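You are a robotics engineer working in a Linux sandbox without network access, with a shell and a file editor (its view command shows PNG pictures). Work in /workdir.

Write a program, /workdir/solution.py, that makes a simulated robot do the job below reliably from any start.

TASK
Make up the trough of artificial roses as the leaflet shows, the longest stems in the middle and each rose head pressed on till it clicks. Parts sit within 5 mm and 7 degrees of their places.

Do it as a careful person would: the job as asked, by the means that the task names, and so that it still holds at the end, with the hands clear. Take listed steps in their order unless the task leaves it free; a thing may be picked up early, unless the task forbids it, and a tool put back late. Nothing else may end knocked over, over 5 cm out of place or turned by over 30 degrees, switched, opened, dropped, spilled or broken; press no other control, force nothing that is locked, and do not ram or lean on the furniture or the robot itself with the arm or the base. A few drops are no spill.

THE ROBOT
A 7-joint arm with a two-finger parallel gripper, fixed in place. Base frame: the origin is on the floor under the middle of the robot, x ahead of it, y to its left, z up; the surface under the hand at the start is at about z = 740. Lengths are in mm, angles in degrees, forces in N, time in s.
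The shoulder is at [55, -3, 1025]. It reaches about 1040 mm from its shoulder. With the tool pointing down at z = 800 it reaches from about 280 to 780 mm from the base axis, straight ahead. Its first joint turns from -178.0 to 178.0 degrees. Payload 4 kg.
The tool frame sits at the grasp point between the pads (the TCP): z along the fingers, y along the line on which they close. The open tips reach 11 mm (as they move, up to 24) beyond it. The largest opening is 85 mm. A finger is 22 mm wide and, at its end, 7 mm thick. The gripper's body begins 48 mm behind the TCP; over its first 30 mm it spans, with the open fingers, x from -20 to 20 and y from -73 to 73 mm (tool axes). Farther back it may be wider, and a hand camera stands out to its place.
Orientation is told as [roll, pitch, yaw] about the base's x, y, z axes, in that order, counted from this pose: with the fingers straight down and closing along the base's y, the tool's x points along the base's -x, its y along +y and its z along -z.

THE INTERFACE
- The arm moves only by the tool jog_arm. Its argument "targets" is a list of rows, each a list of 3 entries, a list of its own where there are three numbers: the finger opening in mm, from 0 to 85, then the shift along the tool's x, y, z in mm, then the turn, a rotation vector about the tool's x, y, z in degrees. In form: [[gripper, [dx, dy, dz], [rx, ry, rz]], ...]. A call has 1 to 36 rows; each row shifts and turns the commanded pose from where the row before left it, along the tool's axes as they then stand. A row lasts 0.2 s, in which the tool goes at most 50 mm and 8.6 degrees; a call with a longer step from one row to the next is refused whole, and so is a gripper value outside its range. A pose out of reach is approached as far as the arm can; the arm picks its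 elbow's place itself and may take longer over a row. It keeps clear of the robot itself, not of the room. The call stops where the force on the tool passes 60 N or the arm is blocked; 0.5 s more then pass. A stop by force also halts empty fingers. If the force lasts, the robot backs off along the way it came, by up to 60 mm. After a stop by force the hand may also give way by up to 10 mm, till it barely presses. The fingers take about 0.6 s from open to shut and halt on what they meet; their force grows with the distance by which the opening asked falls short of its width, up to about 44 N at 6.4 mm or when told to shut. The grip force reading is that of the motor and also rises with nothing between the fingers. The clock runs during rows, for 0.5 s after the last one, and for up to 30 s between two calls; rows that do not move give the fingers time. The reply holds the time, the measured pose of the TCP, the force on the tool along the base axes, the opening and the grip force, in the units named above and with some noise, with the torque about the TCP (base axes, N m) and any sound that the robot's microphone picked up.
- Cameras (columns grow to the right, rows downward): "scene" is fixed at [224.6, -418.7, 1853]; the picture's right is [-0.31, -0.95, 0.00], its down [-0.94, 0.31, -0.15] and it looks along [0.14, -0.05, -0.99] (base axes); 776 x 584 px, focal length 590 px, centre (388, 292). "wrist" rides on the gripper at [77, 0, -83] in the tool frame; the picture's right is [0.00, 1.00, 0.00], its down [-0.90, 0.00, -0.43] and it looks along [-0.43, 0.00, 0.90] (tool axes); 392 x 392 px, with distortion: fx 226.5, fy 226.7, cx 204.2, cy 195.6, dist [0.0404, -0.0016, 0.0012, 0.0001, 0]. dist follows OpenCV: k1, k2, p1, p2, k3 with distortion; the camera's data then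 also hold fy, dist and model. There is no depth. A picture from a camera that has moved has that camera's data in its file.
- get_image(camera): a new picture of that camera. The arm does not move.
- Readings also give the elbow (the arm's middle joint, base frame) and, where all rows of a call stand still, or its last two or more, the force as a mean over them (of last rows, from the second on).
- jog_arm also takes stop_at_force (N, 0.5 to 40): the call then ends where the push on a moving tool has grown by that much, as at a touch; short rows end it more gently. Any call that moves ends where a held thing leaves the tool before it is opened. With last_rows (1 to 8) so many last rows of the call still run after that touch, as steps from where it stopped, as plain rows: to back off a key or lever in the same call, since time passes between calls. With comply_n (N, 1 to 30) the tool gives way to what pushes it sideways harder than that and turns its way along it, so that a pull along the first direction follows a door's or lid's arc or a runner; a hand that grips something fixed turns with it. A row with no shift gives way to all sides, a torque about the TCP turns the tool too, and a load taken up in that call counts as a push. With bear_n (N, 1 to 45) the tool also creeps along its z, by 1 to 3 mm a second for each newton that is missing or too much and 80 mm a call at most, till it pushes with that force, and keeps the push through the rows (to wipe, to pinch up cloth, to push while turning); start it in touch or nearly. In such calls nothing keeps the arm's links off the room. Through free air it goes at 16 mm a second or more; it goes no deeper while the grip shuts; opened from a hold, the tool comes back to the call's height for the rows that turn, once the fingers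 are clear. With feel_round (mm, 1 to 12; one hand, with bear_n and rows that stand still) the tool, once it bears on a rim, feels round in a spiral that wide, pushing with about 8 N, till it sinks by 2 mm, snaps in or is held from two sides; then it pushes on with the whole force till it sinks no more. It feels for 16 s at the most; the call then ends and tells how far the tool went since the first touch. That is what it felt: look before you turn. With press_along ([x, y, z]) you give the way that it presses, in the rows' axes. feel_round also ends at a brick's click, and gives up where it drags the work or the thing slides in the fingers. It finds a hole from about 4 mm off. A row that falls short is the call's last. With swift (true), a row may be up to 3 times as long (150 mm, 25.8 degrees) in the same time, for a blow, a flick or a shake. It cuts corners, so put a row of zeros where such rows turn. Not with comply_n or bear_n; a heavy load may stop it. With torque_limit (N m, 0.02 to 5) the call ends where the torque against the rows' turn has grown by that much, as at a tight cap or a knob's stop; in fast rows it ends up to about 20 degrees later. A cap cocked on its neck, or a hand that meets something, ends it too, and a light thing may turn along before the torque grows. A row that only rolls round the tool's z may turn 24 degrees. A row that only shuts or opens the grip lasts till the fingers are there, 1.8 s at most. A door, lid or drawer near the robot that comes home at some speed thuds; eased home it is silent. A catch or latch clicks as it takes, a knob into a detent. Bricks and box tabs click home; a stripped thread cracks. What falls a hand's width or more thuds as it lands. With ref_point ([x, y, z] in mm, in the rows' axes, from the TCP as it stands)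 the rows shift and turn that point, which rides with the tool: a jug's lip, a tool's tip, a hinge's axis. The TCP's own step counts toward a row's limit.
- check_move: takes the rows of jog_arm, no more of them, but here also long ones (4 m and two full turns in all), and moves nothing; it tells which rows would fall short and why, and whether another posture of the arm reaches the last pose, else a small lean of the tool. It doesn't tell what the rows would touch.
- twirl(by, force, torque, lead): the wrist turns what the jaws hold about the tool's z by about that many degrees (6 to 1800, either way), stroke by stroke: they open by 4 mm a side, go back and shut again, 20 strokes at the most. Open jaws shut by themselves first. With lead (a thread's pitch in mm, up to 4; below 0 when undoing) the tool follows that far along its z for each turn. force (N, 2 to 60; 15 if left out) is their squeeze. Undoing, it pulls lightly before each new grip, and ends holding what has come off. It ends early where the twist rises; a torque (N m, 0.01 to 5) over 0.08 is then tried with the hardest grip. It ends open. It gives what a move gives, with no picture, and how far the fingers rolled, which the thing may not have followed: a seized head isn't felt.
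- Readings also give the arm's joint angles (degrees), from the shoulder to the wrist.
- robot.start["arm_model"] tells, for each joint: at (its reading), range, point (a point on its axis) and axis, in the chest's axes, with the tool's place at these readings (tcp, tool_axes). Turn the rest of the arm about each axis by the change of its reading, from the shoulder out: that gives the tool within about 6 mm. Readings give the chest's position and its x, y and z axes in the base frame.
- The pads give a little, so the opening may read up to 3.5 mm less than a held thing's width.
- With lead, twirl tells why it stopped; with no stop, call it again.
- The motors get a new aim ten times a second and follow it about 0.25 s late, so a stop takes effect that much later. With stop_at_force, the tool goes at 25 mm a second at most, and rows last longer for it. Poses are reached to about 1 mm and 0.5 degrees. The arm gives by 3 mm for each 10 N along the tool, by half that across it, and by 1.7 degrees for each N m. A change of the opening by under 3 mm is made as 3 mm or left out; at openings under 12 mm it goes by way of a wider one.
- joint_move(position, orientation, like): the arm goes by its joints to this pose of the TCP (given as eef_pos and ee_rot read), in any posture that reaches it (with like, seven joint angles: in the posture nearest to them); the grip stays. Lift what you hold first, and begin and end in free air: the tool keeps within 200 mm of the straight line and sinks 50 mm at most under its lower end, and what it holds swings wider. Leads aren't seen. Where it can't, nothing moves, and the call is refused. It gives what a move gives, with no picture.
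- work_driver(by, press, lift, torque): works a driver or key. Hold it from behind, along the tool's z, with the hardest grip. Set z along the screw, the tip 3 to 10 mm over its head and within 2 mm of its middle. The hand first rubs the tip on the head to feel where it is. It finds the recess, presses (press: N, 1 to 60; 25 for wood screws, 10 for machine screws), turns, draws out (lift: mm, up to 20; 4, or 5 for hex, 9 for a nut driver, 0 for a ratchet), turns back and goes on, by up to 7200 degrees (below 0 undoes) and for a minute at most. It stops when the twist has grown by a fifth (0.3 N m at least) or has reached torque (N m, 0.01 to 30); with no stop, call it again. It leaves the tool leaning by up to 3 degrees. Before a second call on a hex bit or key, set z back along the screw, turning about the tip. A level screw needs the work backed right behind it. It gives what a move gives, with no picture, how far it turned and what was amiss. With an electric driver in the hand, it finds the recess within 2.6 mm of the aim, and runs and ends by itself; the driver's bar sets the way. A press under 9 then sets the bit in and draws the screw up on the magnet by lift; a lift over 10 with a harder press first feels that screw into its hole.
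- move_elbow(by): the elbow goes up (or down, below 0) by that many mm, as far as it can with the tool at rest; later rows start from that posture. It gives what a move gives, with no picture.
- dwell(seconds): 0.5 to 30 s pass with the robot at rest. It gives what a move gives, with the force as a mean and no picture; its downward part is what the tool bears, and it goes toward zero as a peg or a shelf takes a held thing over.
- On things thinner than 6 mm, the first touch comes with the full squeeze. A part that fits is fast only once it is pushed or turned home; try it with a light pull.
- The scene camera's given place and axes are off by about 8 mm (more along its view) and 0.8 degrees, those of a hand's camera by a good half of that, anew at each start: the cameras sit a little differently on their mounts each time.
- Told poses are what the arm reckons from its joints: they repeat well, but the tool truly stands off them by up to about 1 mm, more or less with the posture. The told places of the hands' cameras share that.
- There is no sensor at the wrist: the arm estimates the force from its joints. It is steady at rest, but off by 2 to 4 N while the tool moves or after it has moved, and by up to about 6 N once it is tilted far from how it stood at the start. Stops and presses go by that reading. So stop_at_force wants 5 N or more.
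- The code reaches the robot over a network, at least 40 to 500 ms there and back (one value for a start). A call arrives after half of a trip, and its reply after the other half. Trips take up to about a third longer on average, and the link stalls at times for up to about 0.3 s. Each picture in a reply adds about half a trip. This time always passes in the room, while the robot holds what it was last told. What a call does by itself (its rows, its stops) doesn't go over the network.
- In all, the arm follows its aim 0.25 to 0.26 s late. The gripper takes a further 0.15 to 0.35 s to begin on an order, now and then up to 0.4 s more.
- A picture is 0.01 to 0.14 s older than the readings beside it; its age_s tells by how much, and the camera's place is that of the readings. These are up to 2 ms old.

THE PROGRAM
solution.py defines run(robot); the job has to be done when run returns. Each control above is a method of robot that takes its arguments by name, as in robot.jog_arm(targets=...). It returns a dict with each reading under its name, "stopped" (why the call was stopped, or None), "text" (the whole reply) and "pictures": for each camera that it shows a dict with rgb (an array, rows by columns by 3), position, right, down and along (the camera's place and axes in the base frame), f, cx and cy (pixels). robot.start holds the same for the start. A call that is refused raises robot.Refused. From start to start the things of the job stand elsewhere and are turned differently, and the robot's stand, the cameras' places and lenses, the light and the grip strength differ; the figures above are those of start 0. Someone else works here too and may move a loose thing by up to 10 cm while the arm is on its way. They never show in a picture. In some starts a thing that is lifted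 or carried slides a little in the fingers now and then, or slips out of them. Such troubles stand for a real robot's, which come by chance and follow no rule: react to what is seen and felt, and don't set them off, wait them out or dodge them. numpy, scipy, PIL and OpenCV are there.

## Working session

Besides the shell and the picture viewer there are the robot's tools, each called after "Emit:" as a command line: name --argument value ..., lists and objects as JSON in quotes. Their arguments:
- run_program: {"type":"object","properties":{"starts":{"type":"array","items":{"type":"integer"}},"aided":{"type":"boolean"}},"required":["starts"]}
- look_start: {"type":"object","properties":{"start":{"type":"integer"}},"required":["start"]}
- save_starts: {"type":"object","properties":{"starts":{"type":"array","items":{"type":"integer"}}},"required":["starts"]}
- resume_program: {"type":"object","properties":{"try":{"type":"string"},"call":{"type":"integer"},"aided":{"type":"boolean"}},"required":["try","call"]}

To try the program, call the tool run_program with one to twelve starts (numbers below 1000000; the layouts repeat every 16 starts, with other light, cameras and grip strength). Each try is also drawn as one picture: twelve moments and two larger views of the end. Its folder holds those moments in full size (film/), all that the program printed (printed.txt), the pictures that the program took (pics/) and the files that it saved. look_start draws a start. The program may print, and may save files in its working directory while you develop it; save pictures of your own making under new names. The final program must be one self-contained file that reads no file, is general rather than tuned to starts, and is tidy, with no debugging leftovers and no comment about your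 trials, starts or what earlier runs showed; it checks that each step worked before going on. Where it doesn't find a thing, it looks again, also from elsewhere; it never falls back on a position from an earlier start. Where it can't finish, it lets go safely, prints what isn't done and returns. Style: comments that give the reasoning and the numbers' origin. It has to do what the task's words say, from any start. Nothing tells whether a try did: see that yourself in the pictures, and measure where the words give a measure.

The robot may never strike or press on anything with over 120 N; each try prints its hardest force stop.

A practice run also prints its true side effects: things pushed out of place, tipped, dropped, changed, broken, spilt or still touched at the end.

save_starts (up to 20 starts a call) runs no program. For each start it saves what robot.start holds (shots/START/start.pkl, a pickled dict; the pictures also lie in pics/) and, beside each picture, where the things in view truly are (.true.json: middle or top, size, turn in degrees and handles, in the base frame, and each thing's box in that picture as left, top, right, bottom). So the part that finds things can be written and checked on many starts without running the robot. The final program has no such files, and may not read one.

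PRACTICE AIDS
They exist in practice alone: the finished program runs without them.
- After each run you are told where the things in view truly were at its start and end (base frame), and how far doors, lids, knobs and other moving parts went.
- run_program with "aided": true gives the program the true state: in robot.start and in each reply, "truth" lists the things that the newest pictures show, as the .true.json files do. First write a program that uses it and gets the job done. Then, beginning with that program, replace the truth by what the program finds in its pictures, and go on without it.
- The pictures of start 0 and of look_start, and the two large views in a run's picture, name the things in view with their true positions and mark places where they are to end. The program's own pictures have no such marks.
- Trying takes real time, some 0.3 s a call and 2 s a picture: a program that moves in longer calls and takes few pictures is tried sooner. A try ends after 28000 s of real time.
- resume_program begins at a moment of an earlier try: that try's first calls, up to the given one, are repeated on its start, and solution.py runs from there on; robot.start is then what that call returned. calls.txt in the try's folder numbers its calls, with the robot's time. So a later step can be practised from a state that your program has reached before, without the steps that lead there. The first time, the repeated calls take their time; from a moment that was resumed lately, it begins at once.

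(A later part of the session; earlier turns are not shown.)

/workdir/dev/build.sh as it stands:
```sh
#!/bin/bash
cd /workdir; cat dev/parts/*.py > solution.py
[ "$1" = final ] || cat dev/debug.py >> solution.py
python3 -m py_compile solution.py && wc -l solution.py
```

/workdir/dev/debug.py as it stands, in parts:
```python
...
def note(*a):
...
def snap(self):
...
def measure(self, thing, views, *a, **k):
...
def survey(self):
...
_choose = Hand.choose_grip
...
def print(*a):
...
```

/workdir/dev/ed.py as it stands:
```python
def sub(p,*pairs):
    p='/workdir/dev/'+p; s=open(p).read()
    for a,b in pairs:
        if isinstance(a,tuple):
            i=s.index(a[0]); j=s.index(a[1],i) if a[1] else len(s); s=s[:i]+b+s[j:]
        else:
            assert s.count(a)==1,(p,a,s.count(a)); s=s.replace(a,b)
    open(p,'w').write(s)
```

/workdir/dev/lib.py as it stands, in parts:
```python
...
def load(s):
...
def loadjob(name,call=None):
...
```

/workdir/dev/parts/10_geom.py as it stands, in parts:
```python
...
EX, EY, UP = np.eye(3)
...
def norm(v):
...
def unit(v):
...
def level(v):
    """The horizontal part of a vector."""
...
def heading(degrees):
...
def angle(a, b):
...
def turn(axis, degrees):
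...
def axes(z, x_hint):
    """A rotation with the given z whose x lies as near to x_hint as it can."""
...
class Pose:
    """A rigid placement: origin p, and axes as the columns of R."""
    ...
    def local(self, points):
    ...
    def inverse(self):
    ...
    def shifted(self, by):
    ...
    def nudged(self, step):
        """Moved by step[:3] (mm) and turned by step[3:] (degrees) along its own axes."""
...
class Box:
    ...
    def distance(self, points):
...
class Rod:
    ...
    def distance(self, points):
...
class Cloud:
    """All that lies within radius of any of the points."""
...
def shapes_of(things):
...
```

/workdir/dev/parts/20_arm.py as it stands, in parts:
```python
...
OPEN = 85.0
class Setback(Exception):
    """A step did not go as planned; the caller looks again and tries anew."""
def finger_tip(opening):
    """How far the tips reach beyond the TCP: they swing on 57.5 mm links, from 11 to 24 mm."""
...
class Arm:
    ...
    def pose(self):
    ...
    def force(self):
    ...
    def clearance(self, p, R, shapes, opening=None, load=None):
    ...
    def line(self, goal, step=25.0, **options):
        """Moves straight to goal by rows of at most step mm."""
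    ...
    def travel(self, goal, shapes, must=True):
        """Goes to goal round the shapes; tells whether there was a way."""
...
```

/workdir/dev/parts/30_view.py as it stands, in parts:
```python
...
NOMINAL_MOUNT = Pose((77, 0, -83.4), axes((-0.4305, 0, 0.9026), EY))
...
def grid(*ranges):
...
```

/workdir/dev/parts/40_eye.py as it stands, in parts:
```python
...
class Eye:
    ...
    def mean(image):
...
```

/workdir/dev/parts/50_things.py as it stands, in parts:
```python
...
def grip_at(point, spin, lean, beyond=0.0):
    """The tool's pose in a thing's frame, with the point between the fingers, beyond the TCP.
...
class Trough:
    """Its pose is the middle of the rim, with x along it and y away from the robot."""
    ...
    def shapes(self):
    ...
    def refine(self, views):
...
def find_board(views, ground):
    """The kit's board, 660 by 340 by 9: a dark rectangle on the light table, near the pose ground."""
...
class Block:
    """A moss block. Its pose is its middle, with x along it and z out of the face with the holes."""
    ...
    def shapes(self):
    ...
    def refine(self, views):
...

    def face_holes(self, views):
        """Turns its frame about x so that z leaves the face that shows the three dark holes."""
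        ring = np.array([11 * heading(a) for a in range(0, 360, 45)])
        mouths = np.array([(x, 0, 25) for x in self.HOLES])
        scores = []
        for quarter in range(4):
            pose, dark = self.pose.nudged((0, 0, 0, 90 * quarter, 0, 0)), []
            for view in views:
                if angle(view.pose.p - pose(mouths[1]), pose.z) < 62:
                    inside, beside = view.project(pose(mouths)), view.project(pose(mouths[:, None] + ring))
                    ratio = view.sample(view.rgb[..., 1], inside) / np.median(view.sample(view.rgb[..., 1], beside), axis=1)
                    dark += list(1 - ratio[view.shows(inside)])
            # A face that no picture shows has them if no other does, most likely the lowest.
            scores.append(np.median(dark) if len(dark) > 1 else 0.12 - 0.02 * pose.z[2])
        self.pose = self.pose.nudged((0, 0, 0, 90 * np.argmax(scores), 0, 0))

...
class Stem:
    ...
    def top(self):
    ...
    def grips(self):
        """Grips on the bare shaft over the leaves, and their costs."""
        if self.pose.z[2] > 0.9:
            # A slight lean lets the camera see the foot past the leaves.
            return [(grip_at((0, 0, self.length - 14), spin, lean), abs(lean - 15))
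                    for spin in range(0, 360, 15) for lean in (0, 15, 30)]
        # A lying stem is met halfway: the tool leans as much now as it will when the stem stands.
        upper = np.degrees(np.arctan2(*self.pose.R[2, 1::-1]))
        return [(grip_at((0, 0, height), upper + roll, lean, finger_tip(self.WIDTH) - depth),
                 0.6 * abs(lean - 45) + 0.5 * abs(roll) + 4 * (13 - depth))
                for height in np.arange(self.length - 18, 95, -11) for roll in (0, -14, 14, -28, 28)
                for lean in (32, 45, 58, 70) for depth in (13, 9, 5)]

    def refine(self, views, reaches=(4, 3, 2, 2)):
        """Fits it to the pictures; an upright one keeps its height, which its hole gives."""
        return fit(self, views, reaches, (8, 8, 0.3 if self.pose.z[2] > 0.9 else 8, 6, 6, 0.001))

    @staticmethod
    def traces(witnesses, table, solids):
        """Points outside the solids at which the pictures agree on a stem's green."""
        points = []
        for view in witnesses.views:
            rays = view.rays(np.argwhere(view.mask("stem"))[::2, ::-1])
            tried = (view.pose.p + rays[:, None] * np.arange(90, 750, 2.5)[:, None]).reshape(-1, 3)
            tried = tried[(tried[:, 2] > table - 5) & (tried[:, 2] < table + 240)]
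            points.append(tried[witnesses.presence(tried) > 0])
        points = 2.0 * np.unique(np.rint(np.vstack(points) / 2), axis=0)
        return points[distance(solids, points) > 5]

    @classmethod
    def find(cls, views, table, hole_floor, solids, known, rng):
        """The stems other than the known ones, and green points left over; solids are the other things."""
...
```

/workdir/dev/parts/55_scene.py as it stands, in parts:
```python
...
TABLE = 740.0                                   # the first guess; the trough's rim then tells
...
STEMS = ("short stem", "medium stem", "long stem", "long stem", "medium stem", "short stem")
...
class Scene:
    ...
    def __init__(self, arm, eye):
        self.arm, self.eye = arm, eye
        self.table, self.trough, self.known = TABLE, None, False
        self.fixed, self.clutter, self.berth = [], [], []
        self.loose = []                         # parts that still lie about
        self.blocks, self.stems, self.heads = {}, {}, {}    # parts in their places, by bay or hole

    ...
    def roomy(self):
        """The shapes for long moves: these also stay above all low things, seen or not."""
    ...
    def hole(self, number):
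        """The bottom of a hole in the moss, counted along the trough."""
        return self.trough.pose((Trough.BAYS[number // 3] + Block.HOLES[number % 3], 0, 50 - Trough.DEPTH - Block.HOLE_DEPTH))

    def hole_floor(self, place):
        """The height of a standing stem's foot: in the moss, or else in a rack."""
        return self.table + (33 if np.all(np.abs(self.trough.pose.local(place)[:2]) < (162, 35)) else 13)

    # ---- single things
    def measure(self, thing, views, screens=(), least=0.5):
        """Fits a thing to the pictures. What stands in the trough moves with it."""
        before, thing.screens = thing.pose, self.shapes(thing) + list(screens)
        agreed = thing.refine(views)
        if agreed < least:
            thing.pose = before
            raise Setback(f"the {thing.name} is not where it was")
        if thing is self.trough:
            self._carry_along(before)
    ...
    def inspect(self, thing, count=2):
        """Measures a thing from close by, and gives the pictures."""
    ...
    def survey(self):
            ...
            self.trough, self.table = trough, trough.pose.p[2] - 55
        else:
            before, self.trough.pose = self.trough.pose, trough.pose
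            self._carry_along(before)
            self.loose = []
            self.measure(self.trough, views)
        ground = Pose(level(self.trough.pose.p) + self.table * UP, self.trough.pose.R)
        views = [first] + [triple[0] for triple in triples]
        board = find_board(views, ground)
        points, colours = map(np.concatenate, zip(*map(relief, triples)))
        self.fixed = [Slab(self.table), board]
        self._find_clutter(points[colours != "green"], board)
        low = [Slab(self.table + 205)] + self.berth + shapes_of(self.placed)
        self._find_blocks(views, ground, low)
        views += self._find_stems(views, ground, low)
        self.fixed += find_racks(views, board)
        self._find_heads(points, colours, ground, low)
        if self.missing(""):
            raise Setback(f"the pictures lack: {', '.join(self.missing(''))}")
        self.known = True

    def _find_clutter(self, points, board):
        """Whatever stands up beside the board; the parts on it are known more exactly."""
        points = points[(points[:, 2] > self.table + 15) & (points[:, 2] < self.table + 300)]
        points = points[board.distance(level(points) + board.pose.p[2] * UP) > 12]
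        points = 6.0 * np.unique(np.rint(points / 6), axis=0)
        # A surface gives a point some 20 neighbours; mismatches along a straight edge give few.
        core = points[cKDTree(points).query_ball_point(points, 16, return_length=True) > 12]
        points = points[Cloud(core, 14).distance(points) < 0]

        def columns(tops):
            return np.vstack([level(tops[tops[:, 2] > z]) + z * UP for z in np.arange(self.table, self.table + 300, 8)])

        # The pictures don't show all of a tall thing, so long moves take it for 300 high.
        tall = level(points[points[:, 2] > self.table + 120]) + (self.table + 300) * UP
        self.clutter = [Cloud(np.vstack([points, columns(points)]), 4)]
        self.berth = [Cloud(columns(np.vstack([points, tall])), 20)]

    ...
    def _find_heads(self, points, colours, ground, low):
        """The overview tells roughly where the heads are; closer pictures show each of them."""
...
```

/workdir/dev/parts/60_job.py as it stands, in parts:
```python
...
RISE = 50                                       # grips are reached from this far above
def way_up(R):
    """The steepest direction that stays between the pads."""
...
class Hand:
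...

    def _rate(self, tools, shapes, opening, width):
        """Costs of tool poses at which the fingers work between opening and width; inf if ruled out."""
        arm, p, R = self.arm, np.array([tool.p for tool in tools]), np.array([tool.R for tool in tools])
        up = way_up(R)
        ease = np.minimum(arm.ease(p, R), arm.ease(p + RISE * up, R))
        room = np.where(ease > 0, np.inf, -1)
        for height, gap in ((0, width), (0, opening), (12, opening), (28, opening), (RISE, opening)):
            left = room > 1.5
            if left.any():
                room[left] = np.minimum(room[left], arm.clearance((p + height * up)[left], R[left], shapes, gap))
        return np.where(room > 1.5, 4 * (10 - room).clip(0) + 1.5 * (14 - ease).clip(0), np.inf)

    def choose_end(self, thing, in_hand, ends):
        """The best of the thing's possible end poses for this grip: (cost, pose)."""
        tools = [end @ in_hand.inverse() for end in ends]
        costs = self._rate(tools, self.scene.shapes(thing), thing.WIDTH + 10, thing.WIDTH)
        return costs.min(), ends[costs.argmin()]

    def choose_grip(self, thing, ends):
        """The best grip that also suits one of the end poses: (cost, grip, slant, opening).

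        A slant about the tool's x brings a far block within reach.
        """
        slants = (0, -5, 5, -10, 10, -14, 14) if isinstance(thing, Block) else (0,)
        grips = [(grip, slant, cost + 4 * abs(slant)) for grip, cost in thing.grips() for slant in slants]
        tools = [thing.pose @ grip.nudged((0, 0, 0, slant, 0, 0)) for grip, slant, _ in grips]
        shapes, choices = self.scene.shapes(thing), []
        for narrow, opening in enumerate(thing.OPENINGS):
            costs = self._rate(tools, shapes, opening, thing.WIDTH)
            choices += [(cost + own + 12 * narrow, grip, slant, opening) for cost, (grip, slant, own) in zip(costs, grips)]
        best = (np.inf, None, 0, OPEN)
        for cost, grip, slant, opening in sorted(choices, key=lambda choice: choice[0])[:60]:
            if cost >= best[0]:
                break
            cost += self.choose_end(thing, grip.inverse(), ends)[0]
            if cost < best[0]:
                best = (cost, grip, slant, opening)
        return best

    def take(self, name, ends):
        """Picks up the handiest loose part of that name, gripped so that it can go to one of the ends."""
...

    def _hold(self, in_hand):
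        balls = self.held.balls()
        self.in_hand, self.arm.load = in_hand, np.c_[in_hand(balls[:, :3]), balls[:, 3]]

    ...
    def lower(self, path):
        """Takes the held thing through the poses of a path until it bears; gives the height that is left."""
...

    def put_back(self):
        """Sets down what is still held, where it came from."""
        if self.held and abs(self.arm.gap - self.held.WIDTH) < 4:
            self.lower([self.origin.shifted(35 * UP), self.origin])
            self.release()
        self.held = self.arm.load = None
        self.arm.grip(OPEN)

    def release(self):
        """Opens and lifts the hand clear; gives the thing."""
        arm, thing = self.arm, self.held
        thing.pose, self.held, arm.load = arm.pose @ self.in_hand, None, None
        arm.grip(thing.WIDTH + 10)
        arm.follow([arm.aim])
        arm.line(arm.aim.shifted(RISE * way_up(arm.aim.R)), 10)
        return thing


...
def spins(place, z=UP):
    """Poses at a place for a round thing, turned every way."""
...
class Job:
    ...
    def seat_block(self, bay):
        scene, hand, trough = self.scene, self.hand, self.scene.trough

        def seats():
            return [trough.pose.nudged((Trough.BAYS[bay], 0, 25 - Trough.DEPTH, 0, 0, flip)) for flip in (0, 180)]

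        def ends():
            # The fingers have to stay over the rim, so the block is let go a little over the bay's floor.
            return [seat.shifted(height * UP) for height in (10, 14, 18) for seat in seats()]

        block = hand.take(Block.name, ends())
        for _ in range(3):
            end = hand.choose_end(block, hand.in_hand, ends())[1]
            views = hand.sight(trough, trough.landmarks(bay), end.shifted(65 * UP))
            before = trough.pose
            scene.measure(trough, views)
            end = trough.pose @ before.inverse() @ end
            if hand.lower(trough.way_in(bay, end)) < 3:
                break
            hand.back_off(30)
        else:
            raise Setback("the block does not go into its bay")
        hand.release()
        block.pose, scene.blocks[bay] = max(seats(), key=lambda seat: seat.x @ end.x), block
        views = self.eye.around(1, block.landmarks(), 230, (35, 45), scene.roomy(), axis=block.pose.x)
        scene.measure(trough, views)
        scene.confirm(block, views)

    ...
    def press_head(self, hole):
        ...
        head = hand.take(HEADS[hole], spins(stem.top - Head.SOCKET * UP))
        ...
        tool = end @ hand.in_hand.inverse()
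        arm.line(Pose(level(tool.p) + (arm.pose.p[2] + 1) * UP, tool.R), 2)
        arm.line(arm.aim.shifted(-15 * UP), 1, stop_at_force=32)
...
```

View /tmp/a.png

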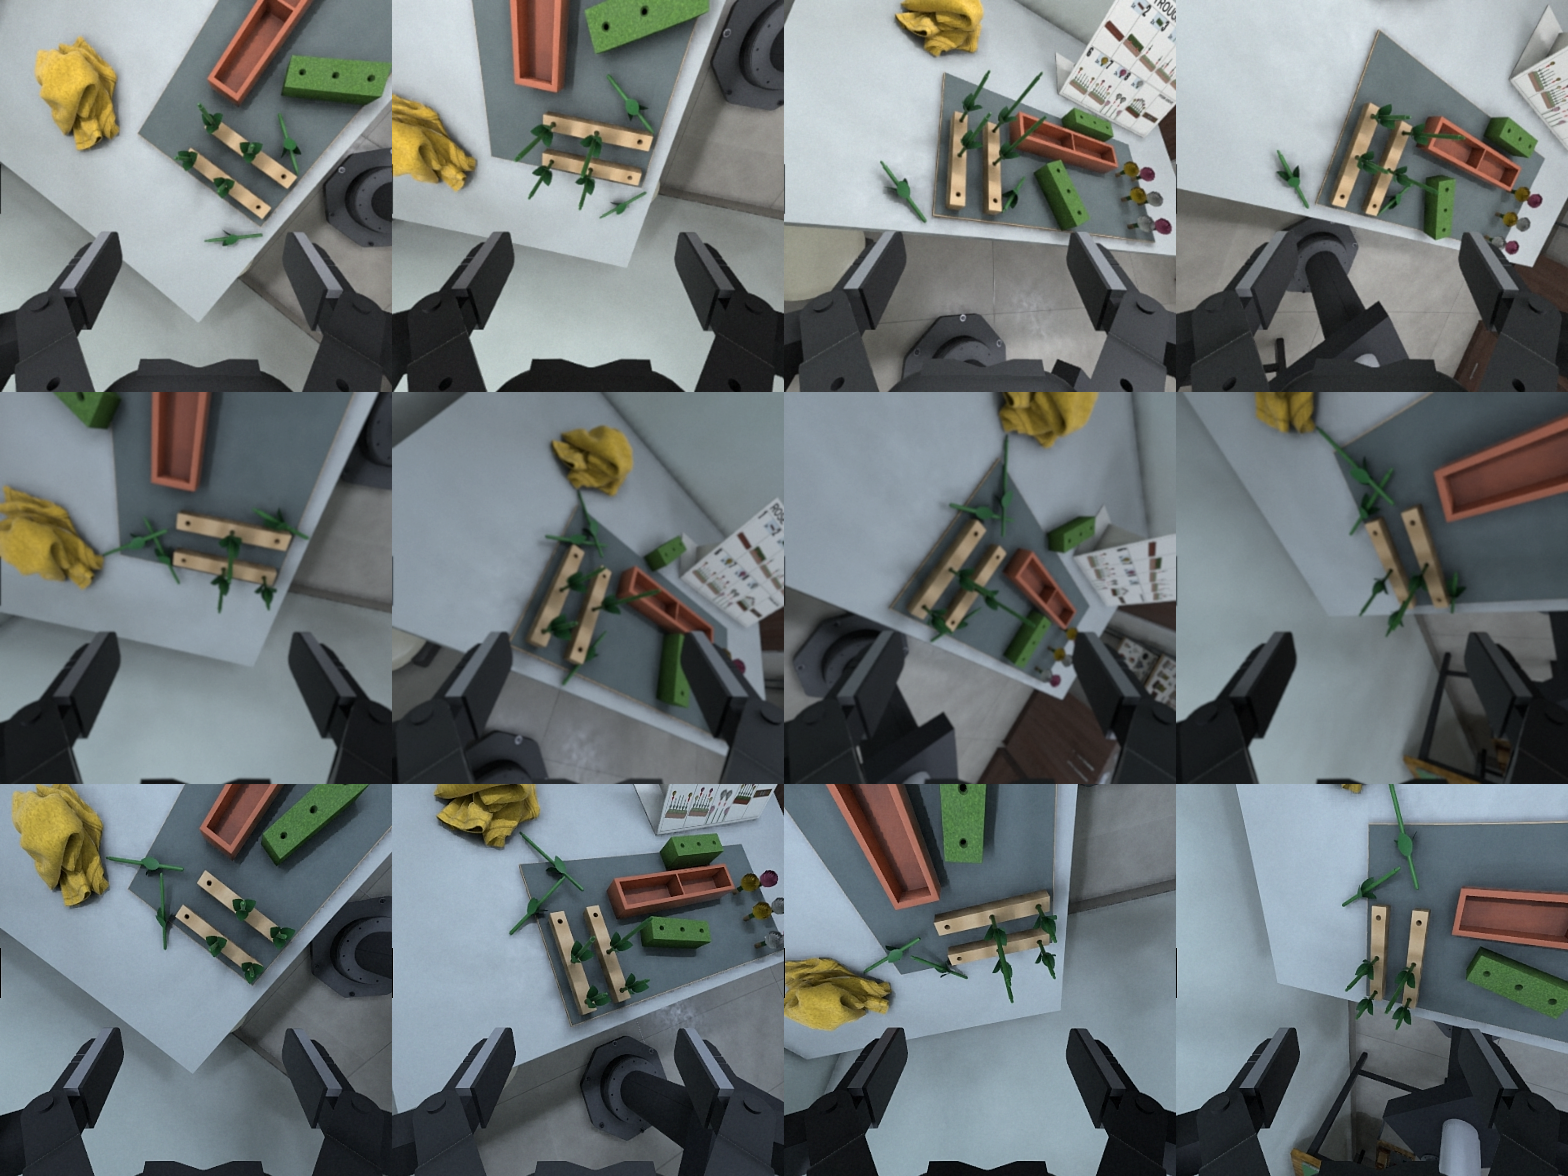

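```bash
cd /workdir; cat > /tmp/e.py <<'EOF'
import sys; sys.path.insert(0,'dev')
from ed import sub
sub('parts/50_things.py',
("""    def face_holes(self, views):""",
'''    def holds(self):
        """Grips that do for shifting it. The shallow ones pass over the trough's rim, 4 below its top."""
        return self.grips() + [(grip_at((x, 0, 25), spin, 0, finger_tip(self.WIDTH) - depth), 0.5 * abs(x) + 200 / depth)
                               for x in (0, -30, 30, -60, 60) for spin in (0, 180) for depth in (8, 3)]

    def lying(self):
        """Its axes when it lies by itself on a level top."""
        return axes(UP, self.pose.x)

    def face_holes(self, views):'''),
(("""        # A lying stem is met halfway""","""    def refine(self, views, reaches"""),
'''        # A lying stem is met halfway: the tool leans as much now as it will when the stem stands.
        grips = [(grip, cost + 0.6 * abs(angle(grip.z, -UP) - 45))
                 for grip, cost in self._across(np.arange(self.length - 14, 95, -10), (32, 45, 58, 70))]
        # The foot has to show in the picture, which reaches 41 degrees from its middle.
        return [(grip, cost) for grip, cost in grips if angle(-(grip @ NOMINAL_MOUNT).p, (grip @ NOMINAL_MOUNT).z) < 36]

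    def holds(self):
        """Grips that do for shifting it: under the leaves too, and with the camera at either side."""
        grips = self._across(np.r_[24, 37, np.arange(self.length - 14, 95, -20)], (55, 72, 90, 108, 125))
        return [(grip.nudged((0, 0, 0, 0, 0, flip)), cost + 0.3 * angle(self.pose.R @ grip.z, -UP))
                for grip, cost in grips for flip in (0, 180)]

    def _across(self, heights, leans):
        """Grips from its upper side, with the tips that much deeper than its axis; deeper is safer."""
        upper = np.degrees(np.arctan2(*self.pose.R[2, 1::-1]))
        return [(grip_at((0, 0, height), upper + roll, lean, finger_tip(self.WIDTH) - depth), 0.5 * abs(roll) + 4 * (13 - depth))
                for height in heights for lean in leans for roll in (0, -14, 14, -28, 28) for depth in (13, 9, 5)]

    def lying(self):
        """Its axes when it lies on two leaves and an end: the foot, or for a long stem the heavier top."""
        upper = max((heading(a) for a in (0, 120, 240)), key=lambda leaf: self.pose.R[2] @ leaf)
        z = unit(level(self.pose.z)) + (-0.19 if self.length > 160 else 0.15) * UP
        return axes(z, UP) @ axes(UP, upper).T

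'''),
)
sub('parts/55_scene.py',
("""        self._find_clutter(points[colours != "green"], board)
        low""","""        self._find_clutter(points[colours != "green"], [board])
        low"""),
("""        self._find_heads(points, colours, ground, low)
""","""        self._find_clutter(points[colours != "green"], [board] + shapes_of(self.loose))
        self._find_heads(points, colours, ground, low)
"""),
(("""    def _find_clutter(""","""        points = 6.0 * np.unique"""),
'''    def _find_clutter(self, points, known):
        """Whatever stands up beside the board and the other known shapes."""
        points = points[(points[:, 2] > self.table + 15) & (points[:, 2] < self.table + 300)]
        points = points[np.minimum(distance(known, points), self.board.distance(level(points) + self.table * UP)) > 14]
'''),
("""        board = find_board(views, ground)
""","""        self.board = board = find_board(views, ground)
"""),
("self.table, self.trough, self.known = TABLE, None, False","self.table, self.board, self.trough, self.known = TABLE, None, None, False"),
("""    # ---- single things
""",'''    def lying_on(self, thing):
        """The loose parts that would be lifted along with this one."""
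        def depth(lower, upper):
            balls = lower.balls()
            lifted = lower.pose(balls[:, :3]) + np.array([6, 12, 20])[:, None, None] * UP
            return np.maximum(balls[:, 3] - distance(upper.shapes(), lifted), 0).sum()

        return [other for other in self.loose if other is not thing and other.pose.z[2] < 0.9
                and depth(thing, other) > depth(other, thing) + 5]

    def resting_places(self, thing):
        """Poses in which a part could lie on the board, those with the most room round them first."""
        balls, others, places = thing.balls(), self.shapes(thing)[2:], []
        for yaw in range(0, 360, 30):
            R = turn(UP, yaw) @ thing.lying()
            body = balls[:, :3] @ R.T
            origin = -level(body.mean(axis=0)) + (1 - (body[:, 2] - balls[:, 3]).min()) * UP
            for spot in self.board.pose(grid(np.arange(-240, 241, 40), np.arange(-140, 141, 35), [4.5]).reshape(-1, 3)):
                if self.board.distance(level(spot + origin + body) + self.board.pose.p[2] * UP).max() < 0:
                    room = (distance(others, spot + origin + body) - balls[:, 3]).min()
                    places.append((min(room, 60) - 0.02 * norm(spot - thing.pose.p), Pose(spot + origin, R)))
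        return [pose for room, pose in sorted(places, key=lambda place: -place[0]) if room > 10]

    # ---- single things
'''),
)
EOF
python3 /tmp/e.py; grep -n "def stems\|_find_clutter" dev/parts/55_scene.py
```

```text
159:        self._find_clutter(points[colours != "green"], [board])
164:        self._find_clutter(points[colours != "green"], [board] + shapes_of(self.loose))
170:    def _find_clutter(self, points, known):
```

```bash
cd /workdir; grep -h "left the\|PRINT" runs/01[3-5]_*/notes.txt | cut -c1-260; python3 - <<'EOF'
import pickle,numpy as np
d=pickle.load(open('/workdir/runs/015_start13/log.pkl','rb'))
T=d['track']
for c,n,tr,r in T:
    if 75<c<112:
        b=[t for t in tr or [] if 'block' in t['name']]
        print(c,n,r['clock'],r['eef_pos'],r['opening'],r['grip_force'],[(t['centre'],t['tilt']) for t in b])
EOF
```

```text
[135|p35] PRINT Looking again, as the block does not go into its bay.
[136|p35] PRINT bot) if robot.start['clock'] > 0 else _run(robot)
[93|p27] jog_arm stopped in row 4: the held thing left the tool; the commanded pose is now the measured one [ 1. -0.  1.] [599.1, -519.7, 877.9] 0.0 []
[93|p27] PRINT Looking again, as a move ended early: stopped in row 4: the held thing left the tool; the commanded pose is now the measured one.
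[142|p44] PRINT , line 1770, in run
[57|p20] PRINT Looking again, as the moss block is not where it was.
[175|p53] PRINT un
[75|p23] PRINT Looking again, as the fingers did not close on the moss block.
[131|p42] PRINT , line 1770, in run
[107|p31] PRINT Looking again, as the moss block is not where it was.
[158|p50] PRINT , line 1770, in runTraceback (most recent call last):
  File "<stdin>", line 3, in <module>
KeyError: 'track'
```

```bash
cd /workdir; cat > /tmp/e.py <<'EOF'
import sys; sys.path.insert(0,'dev')
from ed import sub
sub('parts/60_job.py',
(("""    def _rate(self""","""    def _hold(self"""),
'''    def _rate(self, tools, shapes, opening, width):
        """Costs of tool poses at which the fingers work between opening and width; inf if ruled out."""
        arm, p, R = self.arm, np.array([tool.p for tool in tools]), np.array([tool.R for tool in tools])
        up = way_up(R)
        ease = np.minimum(arm.ease(p, R), arm.ease(p + RISE * up, R))
        room = np.where(ease > 0, np.inf, -1)
        for height, gap in ((0, width), (0, opening), (12, opening), (28, opening), (RISE, opening)):
            left = room > 0.5
            if left.any():
                room[left] = np.minimum(room[left], arm.clearance((p + height * up)[left], R[left], shapes, gap))
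        return np.where(room > 0.5, 4 * (10 - room).clip(0) + 30 * (2.5 - room).clip(0) + 1.5 * (14 - ease).clip(0), np.inf)

    def choose_end(self, thing, in_hand, ends):
        """The best of the thing's possible end poses for this grip, or the first of equals: (cost, pose)."""
        tools = [end @ in_hand.inverse() for end in ends]
        costs = self._rate(tools, self.scene.shapes(thing), thing.WIDTH + 10, thing.WIDTH)
        return costs.min(), ends[costs.argmin()]

    def choose_grip(self, thing, grips, ends, pose=None):
        """The best grip that also suits one of the end poses: (cost, grip, slant, opening).

        A slant about the tool's x brings a far block within reach. With pose, the thing is thought to be there.
        """
        slants = (0, -5, 5, -10, 10, -14, 14) if isinstance(thing, Block) else (0,)
        grips = [(grip, slant, cost + 4 * abs(slant)) for grip, cost in grips for slant in slants]
        tools = [(pose or thing.pose) @ grip.nudged((0, 0, 0, slant, 0, 0)) for grip, slant, _ in grips]
        shapes, choices = self.scene.shapes(thing), []
        for narrow, opening in enumerate(thing.OPENINGS):
            costs = self._rate(tools, shapes, opening, thing.WIDTH)
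            choices += [(cost + own + 12 * narrow, grip, slant, opening) for cost, (grip, slant, own) in zip(costs, grips)]
        best = (np.inf, None, 0, OPEN)
        for cost, grip, slant, opening in sorted(choices, key=lambda choice: choice[0])[:100]:
            if cost >= best[0]:
                break
            cost += self.choose_end(thing, grip.inverse(), ends)[0]
            if cost < best[0]:
                best = (cost, grip, slant, opening)
        return best

    def take(self, name, ends):
        """Picks up the handiest loose part of that name, gripped so that it can go to one of the ends.

        A part that is awkward to grip is first laid down at a better place, and so is one that lies on it.
        """
        scene = self.scene
        for shifts_left in (3, 2, 1, 0):
            rated = [(self.choose_grip(thing, thing.grips(), ends)[0], thing) for thing in scene.loose if thing.name == name]
            cost, thing = min(rated, key=lambda pair: min(pair[0], 500) + 100 * len(scene.lying_on(pair[1])))
            plans = [(other, scene.resting_places(other)[:40], np.inf) for other in scene.lying_on(thing)]
            if cost > 60:
                plans.append((thing, self._handy_places(thing, ends), cost - 30))
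            plans = [(part, places) for part, places, most in plans
                     if places and self.choose_grip(part, part.holds(), places)[0] < most]
            if not (plans and shifts_left):
                break
            part, places = plans[0]
            self.pick(part, part.holds, places)
            self.lay(places)
            scene.survey()
        return self.pick(thing, thing.grips, ends)

    def _handy_places(self, thing, ends):
        """Some free places from which the thing would be easy to take to the ends."""
        trial, places = copy.copy(thing), []
        for trial.pose in self.scene.resting_places(thing)[:80]:
            grips = [(grip, cost) for grip, cost in trial.grips() if cost < 35]
            if len(places) < 16 and self.choose_grip(thing, grips, ends, trial.pose)[0] < 45:
                places.append(trial.pose)
        return places

    def pick(self, thing, grips, ends):
        """Measures a loose part, takes it by the best that the function grips offers, and lifts it."""
        arm, scene = self.arm, self.scene
        views = scene.inspect(thing)
        _, grip, slant, opening = self.choose_grip(thing, grips(), ends)
        if grip is None:
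            raise Setback(f"the {thing.name} can't be reached")
        slanted = grip.nudged((0, 0, 0, slant, 0, 0))
        tool = thing.pose @ slanted
        up = way_up(tool.R)
        arm.grip(opening)
        arm.travel(tool.shifted(RISE * up), scene.roomy())
        # The arm's error differs by a millimetre between postures, so this picture counts most.
        scene.measure(thing, views + 3 * [self.eye.snap()])
        tool = thing.pose @ slanted
        arm.line(tool.shifted(RISE * up))
        if arm.line(tool, 5, stop_at_force=7):
            arm.line(tool.shifted(RISE * up))
            raise Setback(f"the hand met something on its way to the {thing.name}")
        arm.grip(0)
        if abs(arm.gap - thing.WIDTH) > 4:
            arm.grip(opening)
            arm.line(tool.shifted(RISE * up))
            raise Setback(f"the fingers did not close on the {thing.name}")
        scene.loose.remove(thing)
        self.held, self.origin = thing, thing.pose
        thing.on_peg = False
        # A block that is gripped aslant may stay so, and then reads wider.
        self._hold((slanted if arm.gap > Block.WIDTH + 1 else grip).inverse())
        if arm.line(tool.shifted(40 * up), 10):
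            raise Setback(f"the {thing.name} did not come up")
        return thing

'''),
(("""    def put_back(self)""","""    def release(self"""),
'''    def lay(self, places):
        """Sets the held thing down at the best of these poses."""
        cost, place = self.choose_end(self.held, self.in_hand, places)
        if cost == np.inf:
            raise Setback(f"there is no place for the {self.held.name}")
        self.lower([place.shifted(25 * UP), place])
        self.release()

    def put_back(self):
        """Sets down what is still held: where it came from, or else on a free place."""
        if self.held:
            self.arm.grip(0)
        for back in (True, False):
            if self.held and abs(self.arm.gap - self.held.WIDTH) < 4:
                with contextlib.suppress(Setback):
                    self.lay([self.origin] if back else self.scene.resting_places(self.held))
        self.held = self.arm.load = None
        self.arm.grip(OPEN)

'''),
(("""        arm.line(Pose(level(tool.p) + (arm.pose.p[2] + 1)""","""        hand.release()
        head.pose"""),
'''
        def push(height):
            arm.line(Pose(level(tool.p) + height * UP, tool.R), 1)

        # The arm gives 0.3 mm for each newton, so each step adds 5 N. The head slides in the fingers from 45 N.
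        touch = arm.pose.p[2]
        for depth in np.arange(6, 16, 1.5):
            push(touch - depth)
            if "snap" in arm.sounds or arm.force[2] > 40:
                break
        push(arm.pose.p[2])
        if "snap" not in arm.sounds:
            raise Setback("the head does not click")
'''),
)
sub('debug.py',
("""def choose_grip(self, thing, ends):
    t = time.process_time(); r = _choose(self, thing, ends)
    note(""","""def choose_grip(self, thing, grips, ends, pose=None):
    t = time.process_time(); r = _choose(self, thing, grips, ends, pose)
    if pose is None: note("""),
)
EOF
python3 /tmp/e.py; cat > /tmp/g.py <<'EOF'
import sys,time; sys.path.insert(0,'dev')
from lib import *
for name in sys.argv[1:]:
    d,V,job=loadjob(name); sc,hand,arm=job.scene,job.hand,job.arm
    K=sc.trough.pose; sc.board=sc.fixed[1]
    pts=sc.clutter[0].points; sc.clutter=[Cloud(pts[distance(shapes_of(sc.loose),pts)>25],4)]
    todo=[(t,[K.nudged((Trough.BAYS[1],0,-13+h,0,0,f)) for h in (10,14,18) for f in (0,180)]) for t in sc.loose if isinstance(t,Block)]
    todo+=[(t,spins(sc.hole(STEMS.index(t.name)))) for t in sc.loose if isinstance(t,Stem) and t.pose.z[2]<0.9]
    print('##',name,'shoulder uv',K.local(arm.shoulder).round())
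    for th,ends in todo:
        if isinstance(th,Stem):
            sc.loose=[t for t in sc.loose if not isinstance(t,Block)]
            sc.blocks={b:Block(K.nudged((Trough.BAYS[b],0,-13,0,0,0))) for b in (0,1)}
        t0=time.time(); c=hand.choose_grip(th,th.grips(),ends)[0]
        print(th.name,K.local(th.pose.p).round(),'direct',round(c,1),'under',[t.name for t in sc.lying_on(th)],f'{time.time()-t0:.1f}s')
        if c>60:
            P=hand._handy_places(th,ends); t1=time.time()
            r=hand.choose_grip(th,th.holds(),P) if P else None
            print('    places',len(P),f'{t1-t0:.1f}s', r and (round(r[0]),r[1].p.round(),round(angle(r[1].z,-UP)),r[2:]) if r and r[1] else r,f'{time.time()-t1:.1f}s')
            if r and r[1]:
                e=hand.choose_end(th,r[1].inverse(),P)[1]; print('    end',K.local(e.p).round(),(e.z@K.R).round(2))
EOF
python3 /tmp/g.py 015_start3 015_start4 015_start8 015_start13
```

```text
## 015_start3 shoulder uv [ -45. -644.  229.]
short stem [-128. -106.  -42.] direct inf under [] 0.0s
    places 16 3.8s (102, array([ -7., -18.,  37.]), 90, (0, 34)) 1.0s
    end [ -41. -104.  -42.] [-0.59 -0.79  0.15]
short stem [-340. -232.  -51.] direct 122.9 under [] 0.0s
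    places 16 3.7s (28, array([-11.,  11., 111.]), 90, (0, 34)) 0.4s
    end [  63. -176.  -42.] [-0.96 -0.23  0.15]
## 015_start4 shoulder uv [   7. -594.  230.]
moss block [ -55. -123.  -20.] direct 0.0 under [] 0.2s
moss block [-47. 172. -25.] direct 35.6 under [] 0.4s
long stem [-240.   10.  -16.] direct inf under [] 0.1s
    places 16 8.7s (77, array([ -4., -18.,  18.]), 108, (0, 34)) 0.2s
    end [ 124. -116.   -8.] [-0.98 -0.07 -0.19]
medium stem [-360.  -21.  -30.] direct inf under ['long stem'] 0.1s
    places 16 5.1s (41, array([ 11.,   2., 141.]), 90, (0, 22)) 0.4s
    end [  74. -121.  -41.] [-0.99 -0.02  0.15]
short stem [-214. -246.  -47.] direct 120.1 under [] 0.1s
    places 16 3.0s (94, array([-17.,   9., 111.]), 90, (0, 22)) 0.2s
    end [ -19. -178.  -41.] [-0.93  0.32  0.15]
## 015_start8 shoulder uv [ -44. -593.  230.]
moss block [ 14.  69. -21.] direct inf under [] 0.1s
    places 16 3.9s (118, array([ 0.,  0., 43.]), 0, (-5, 72)) 0.2s
    end [   0. -122.  -20.] [-0.  0.  1.]
long stem [-229.   28.  -15.] direct inf under [] 0.1s
    places 16 8.2s (56, array([-8., -7., 20.]), 108, (0, 34)) 0.2s
    end [-124. -114.   -9.] [ 0.98 -0.09 -0.19]
medium stem [-386.  -18.  -52.] direct 13.4 under [] 0.1s
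## 015_start13 shoulder uv [   7. -546.  230.]
moss block [ 16. 218. -32.] direct 34.1 under [] 1.4s
long stem [-218.   38.  -14.] direct inf under [] 0.1s
    places 2 11.5s (2, array([10., -3., 20.]), 108, (0, 34)) 0.5s
    end [ -48. -122.   -9.] [ 0.98 -0.   -0.19]
medium stem [-319.   92.  -43.] direct 125.1 under [] 0.1s
    places 16 5.3s (74, array([-14.,  14., 141.]), 90, (0, 22)) 0.3s
    end [-41. -96. -41.] [-0.57 -0.81  0.15]
```

```bash
cd /workdir; dev/build.sh
```

```text
2033 solution.py
```

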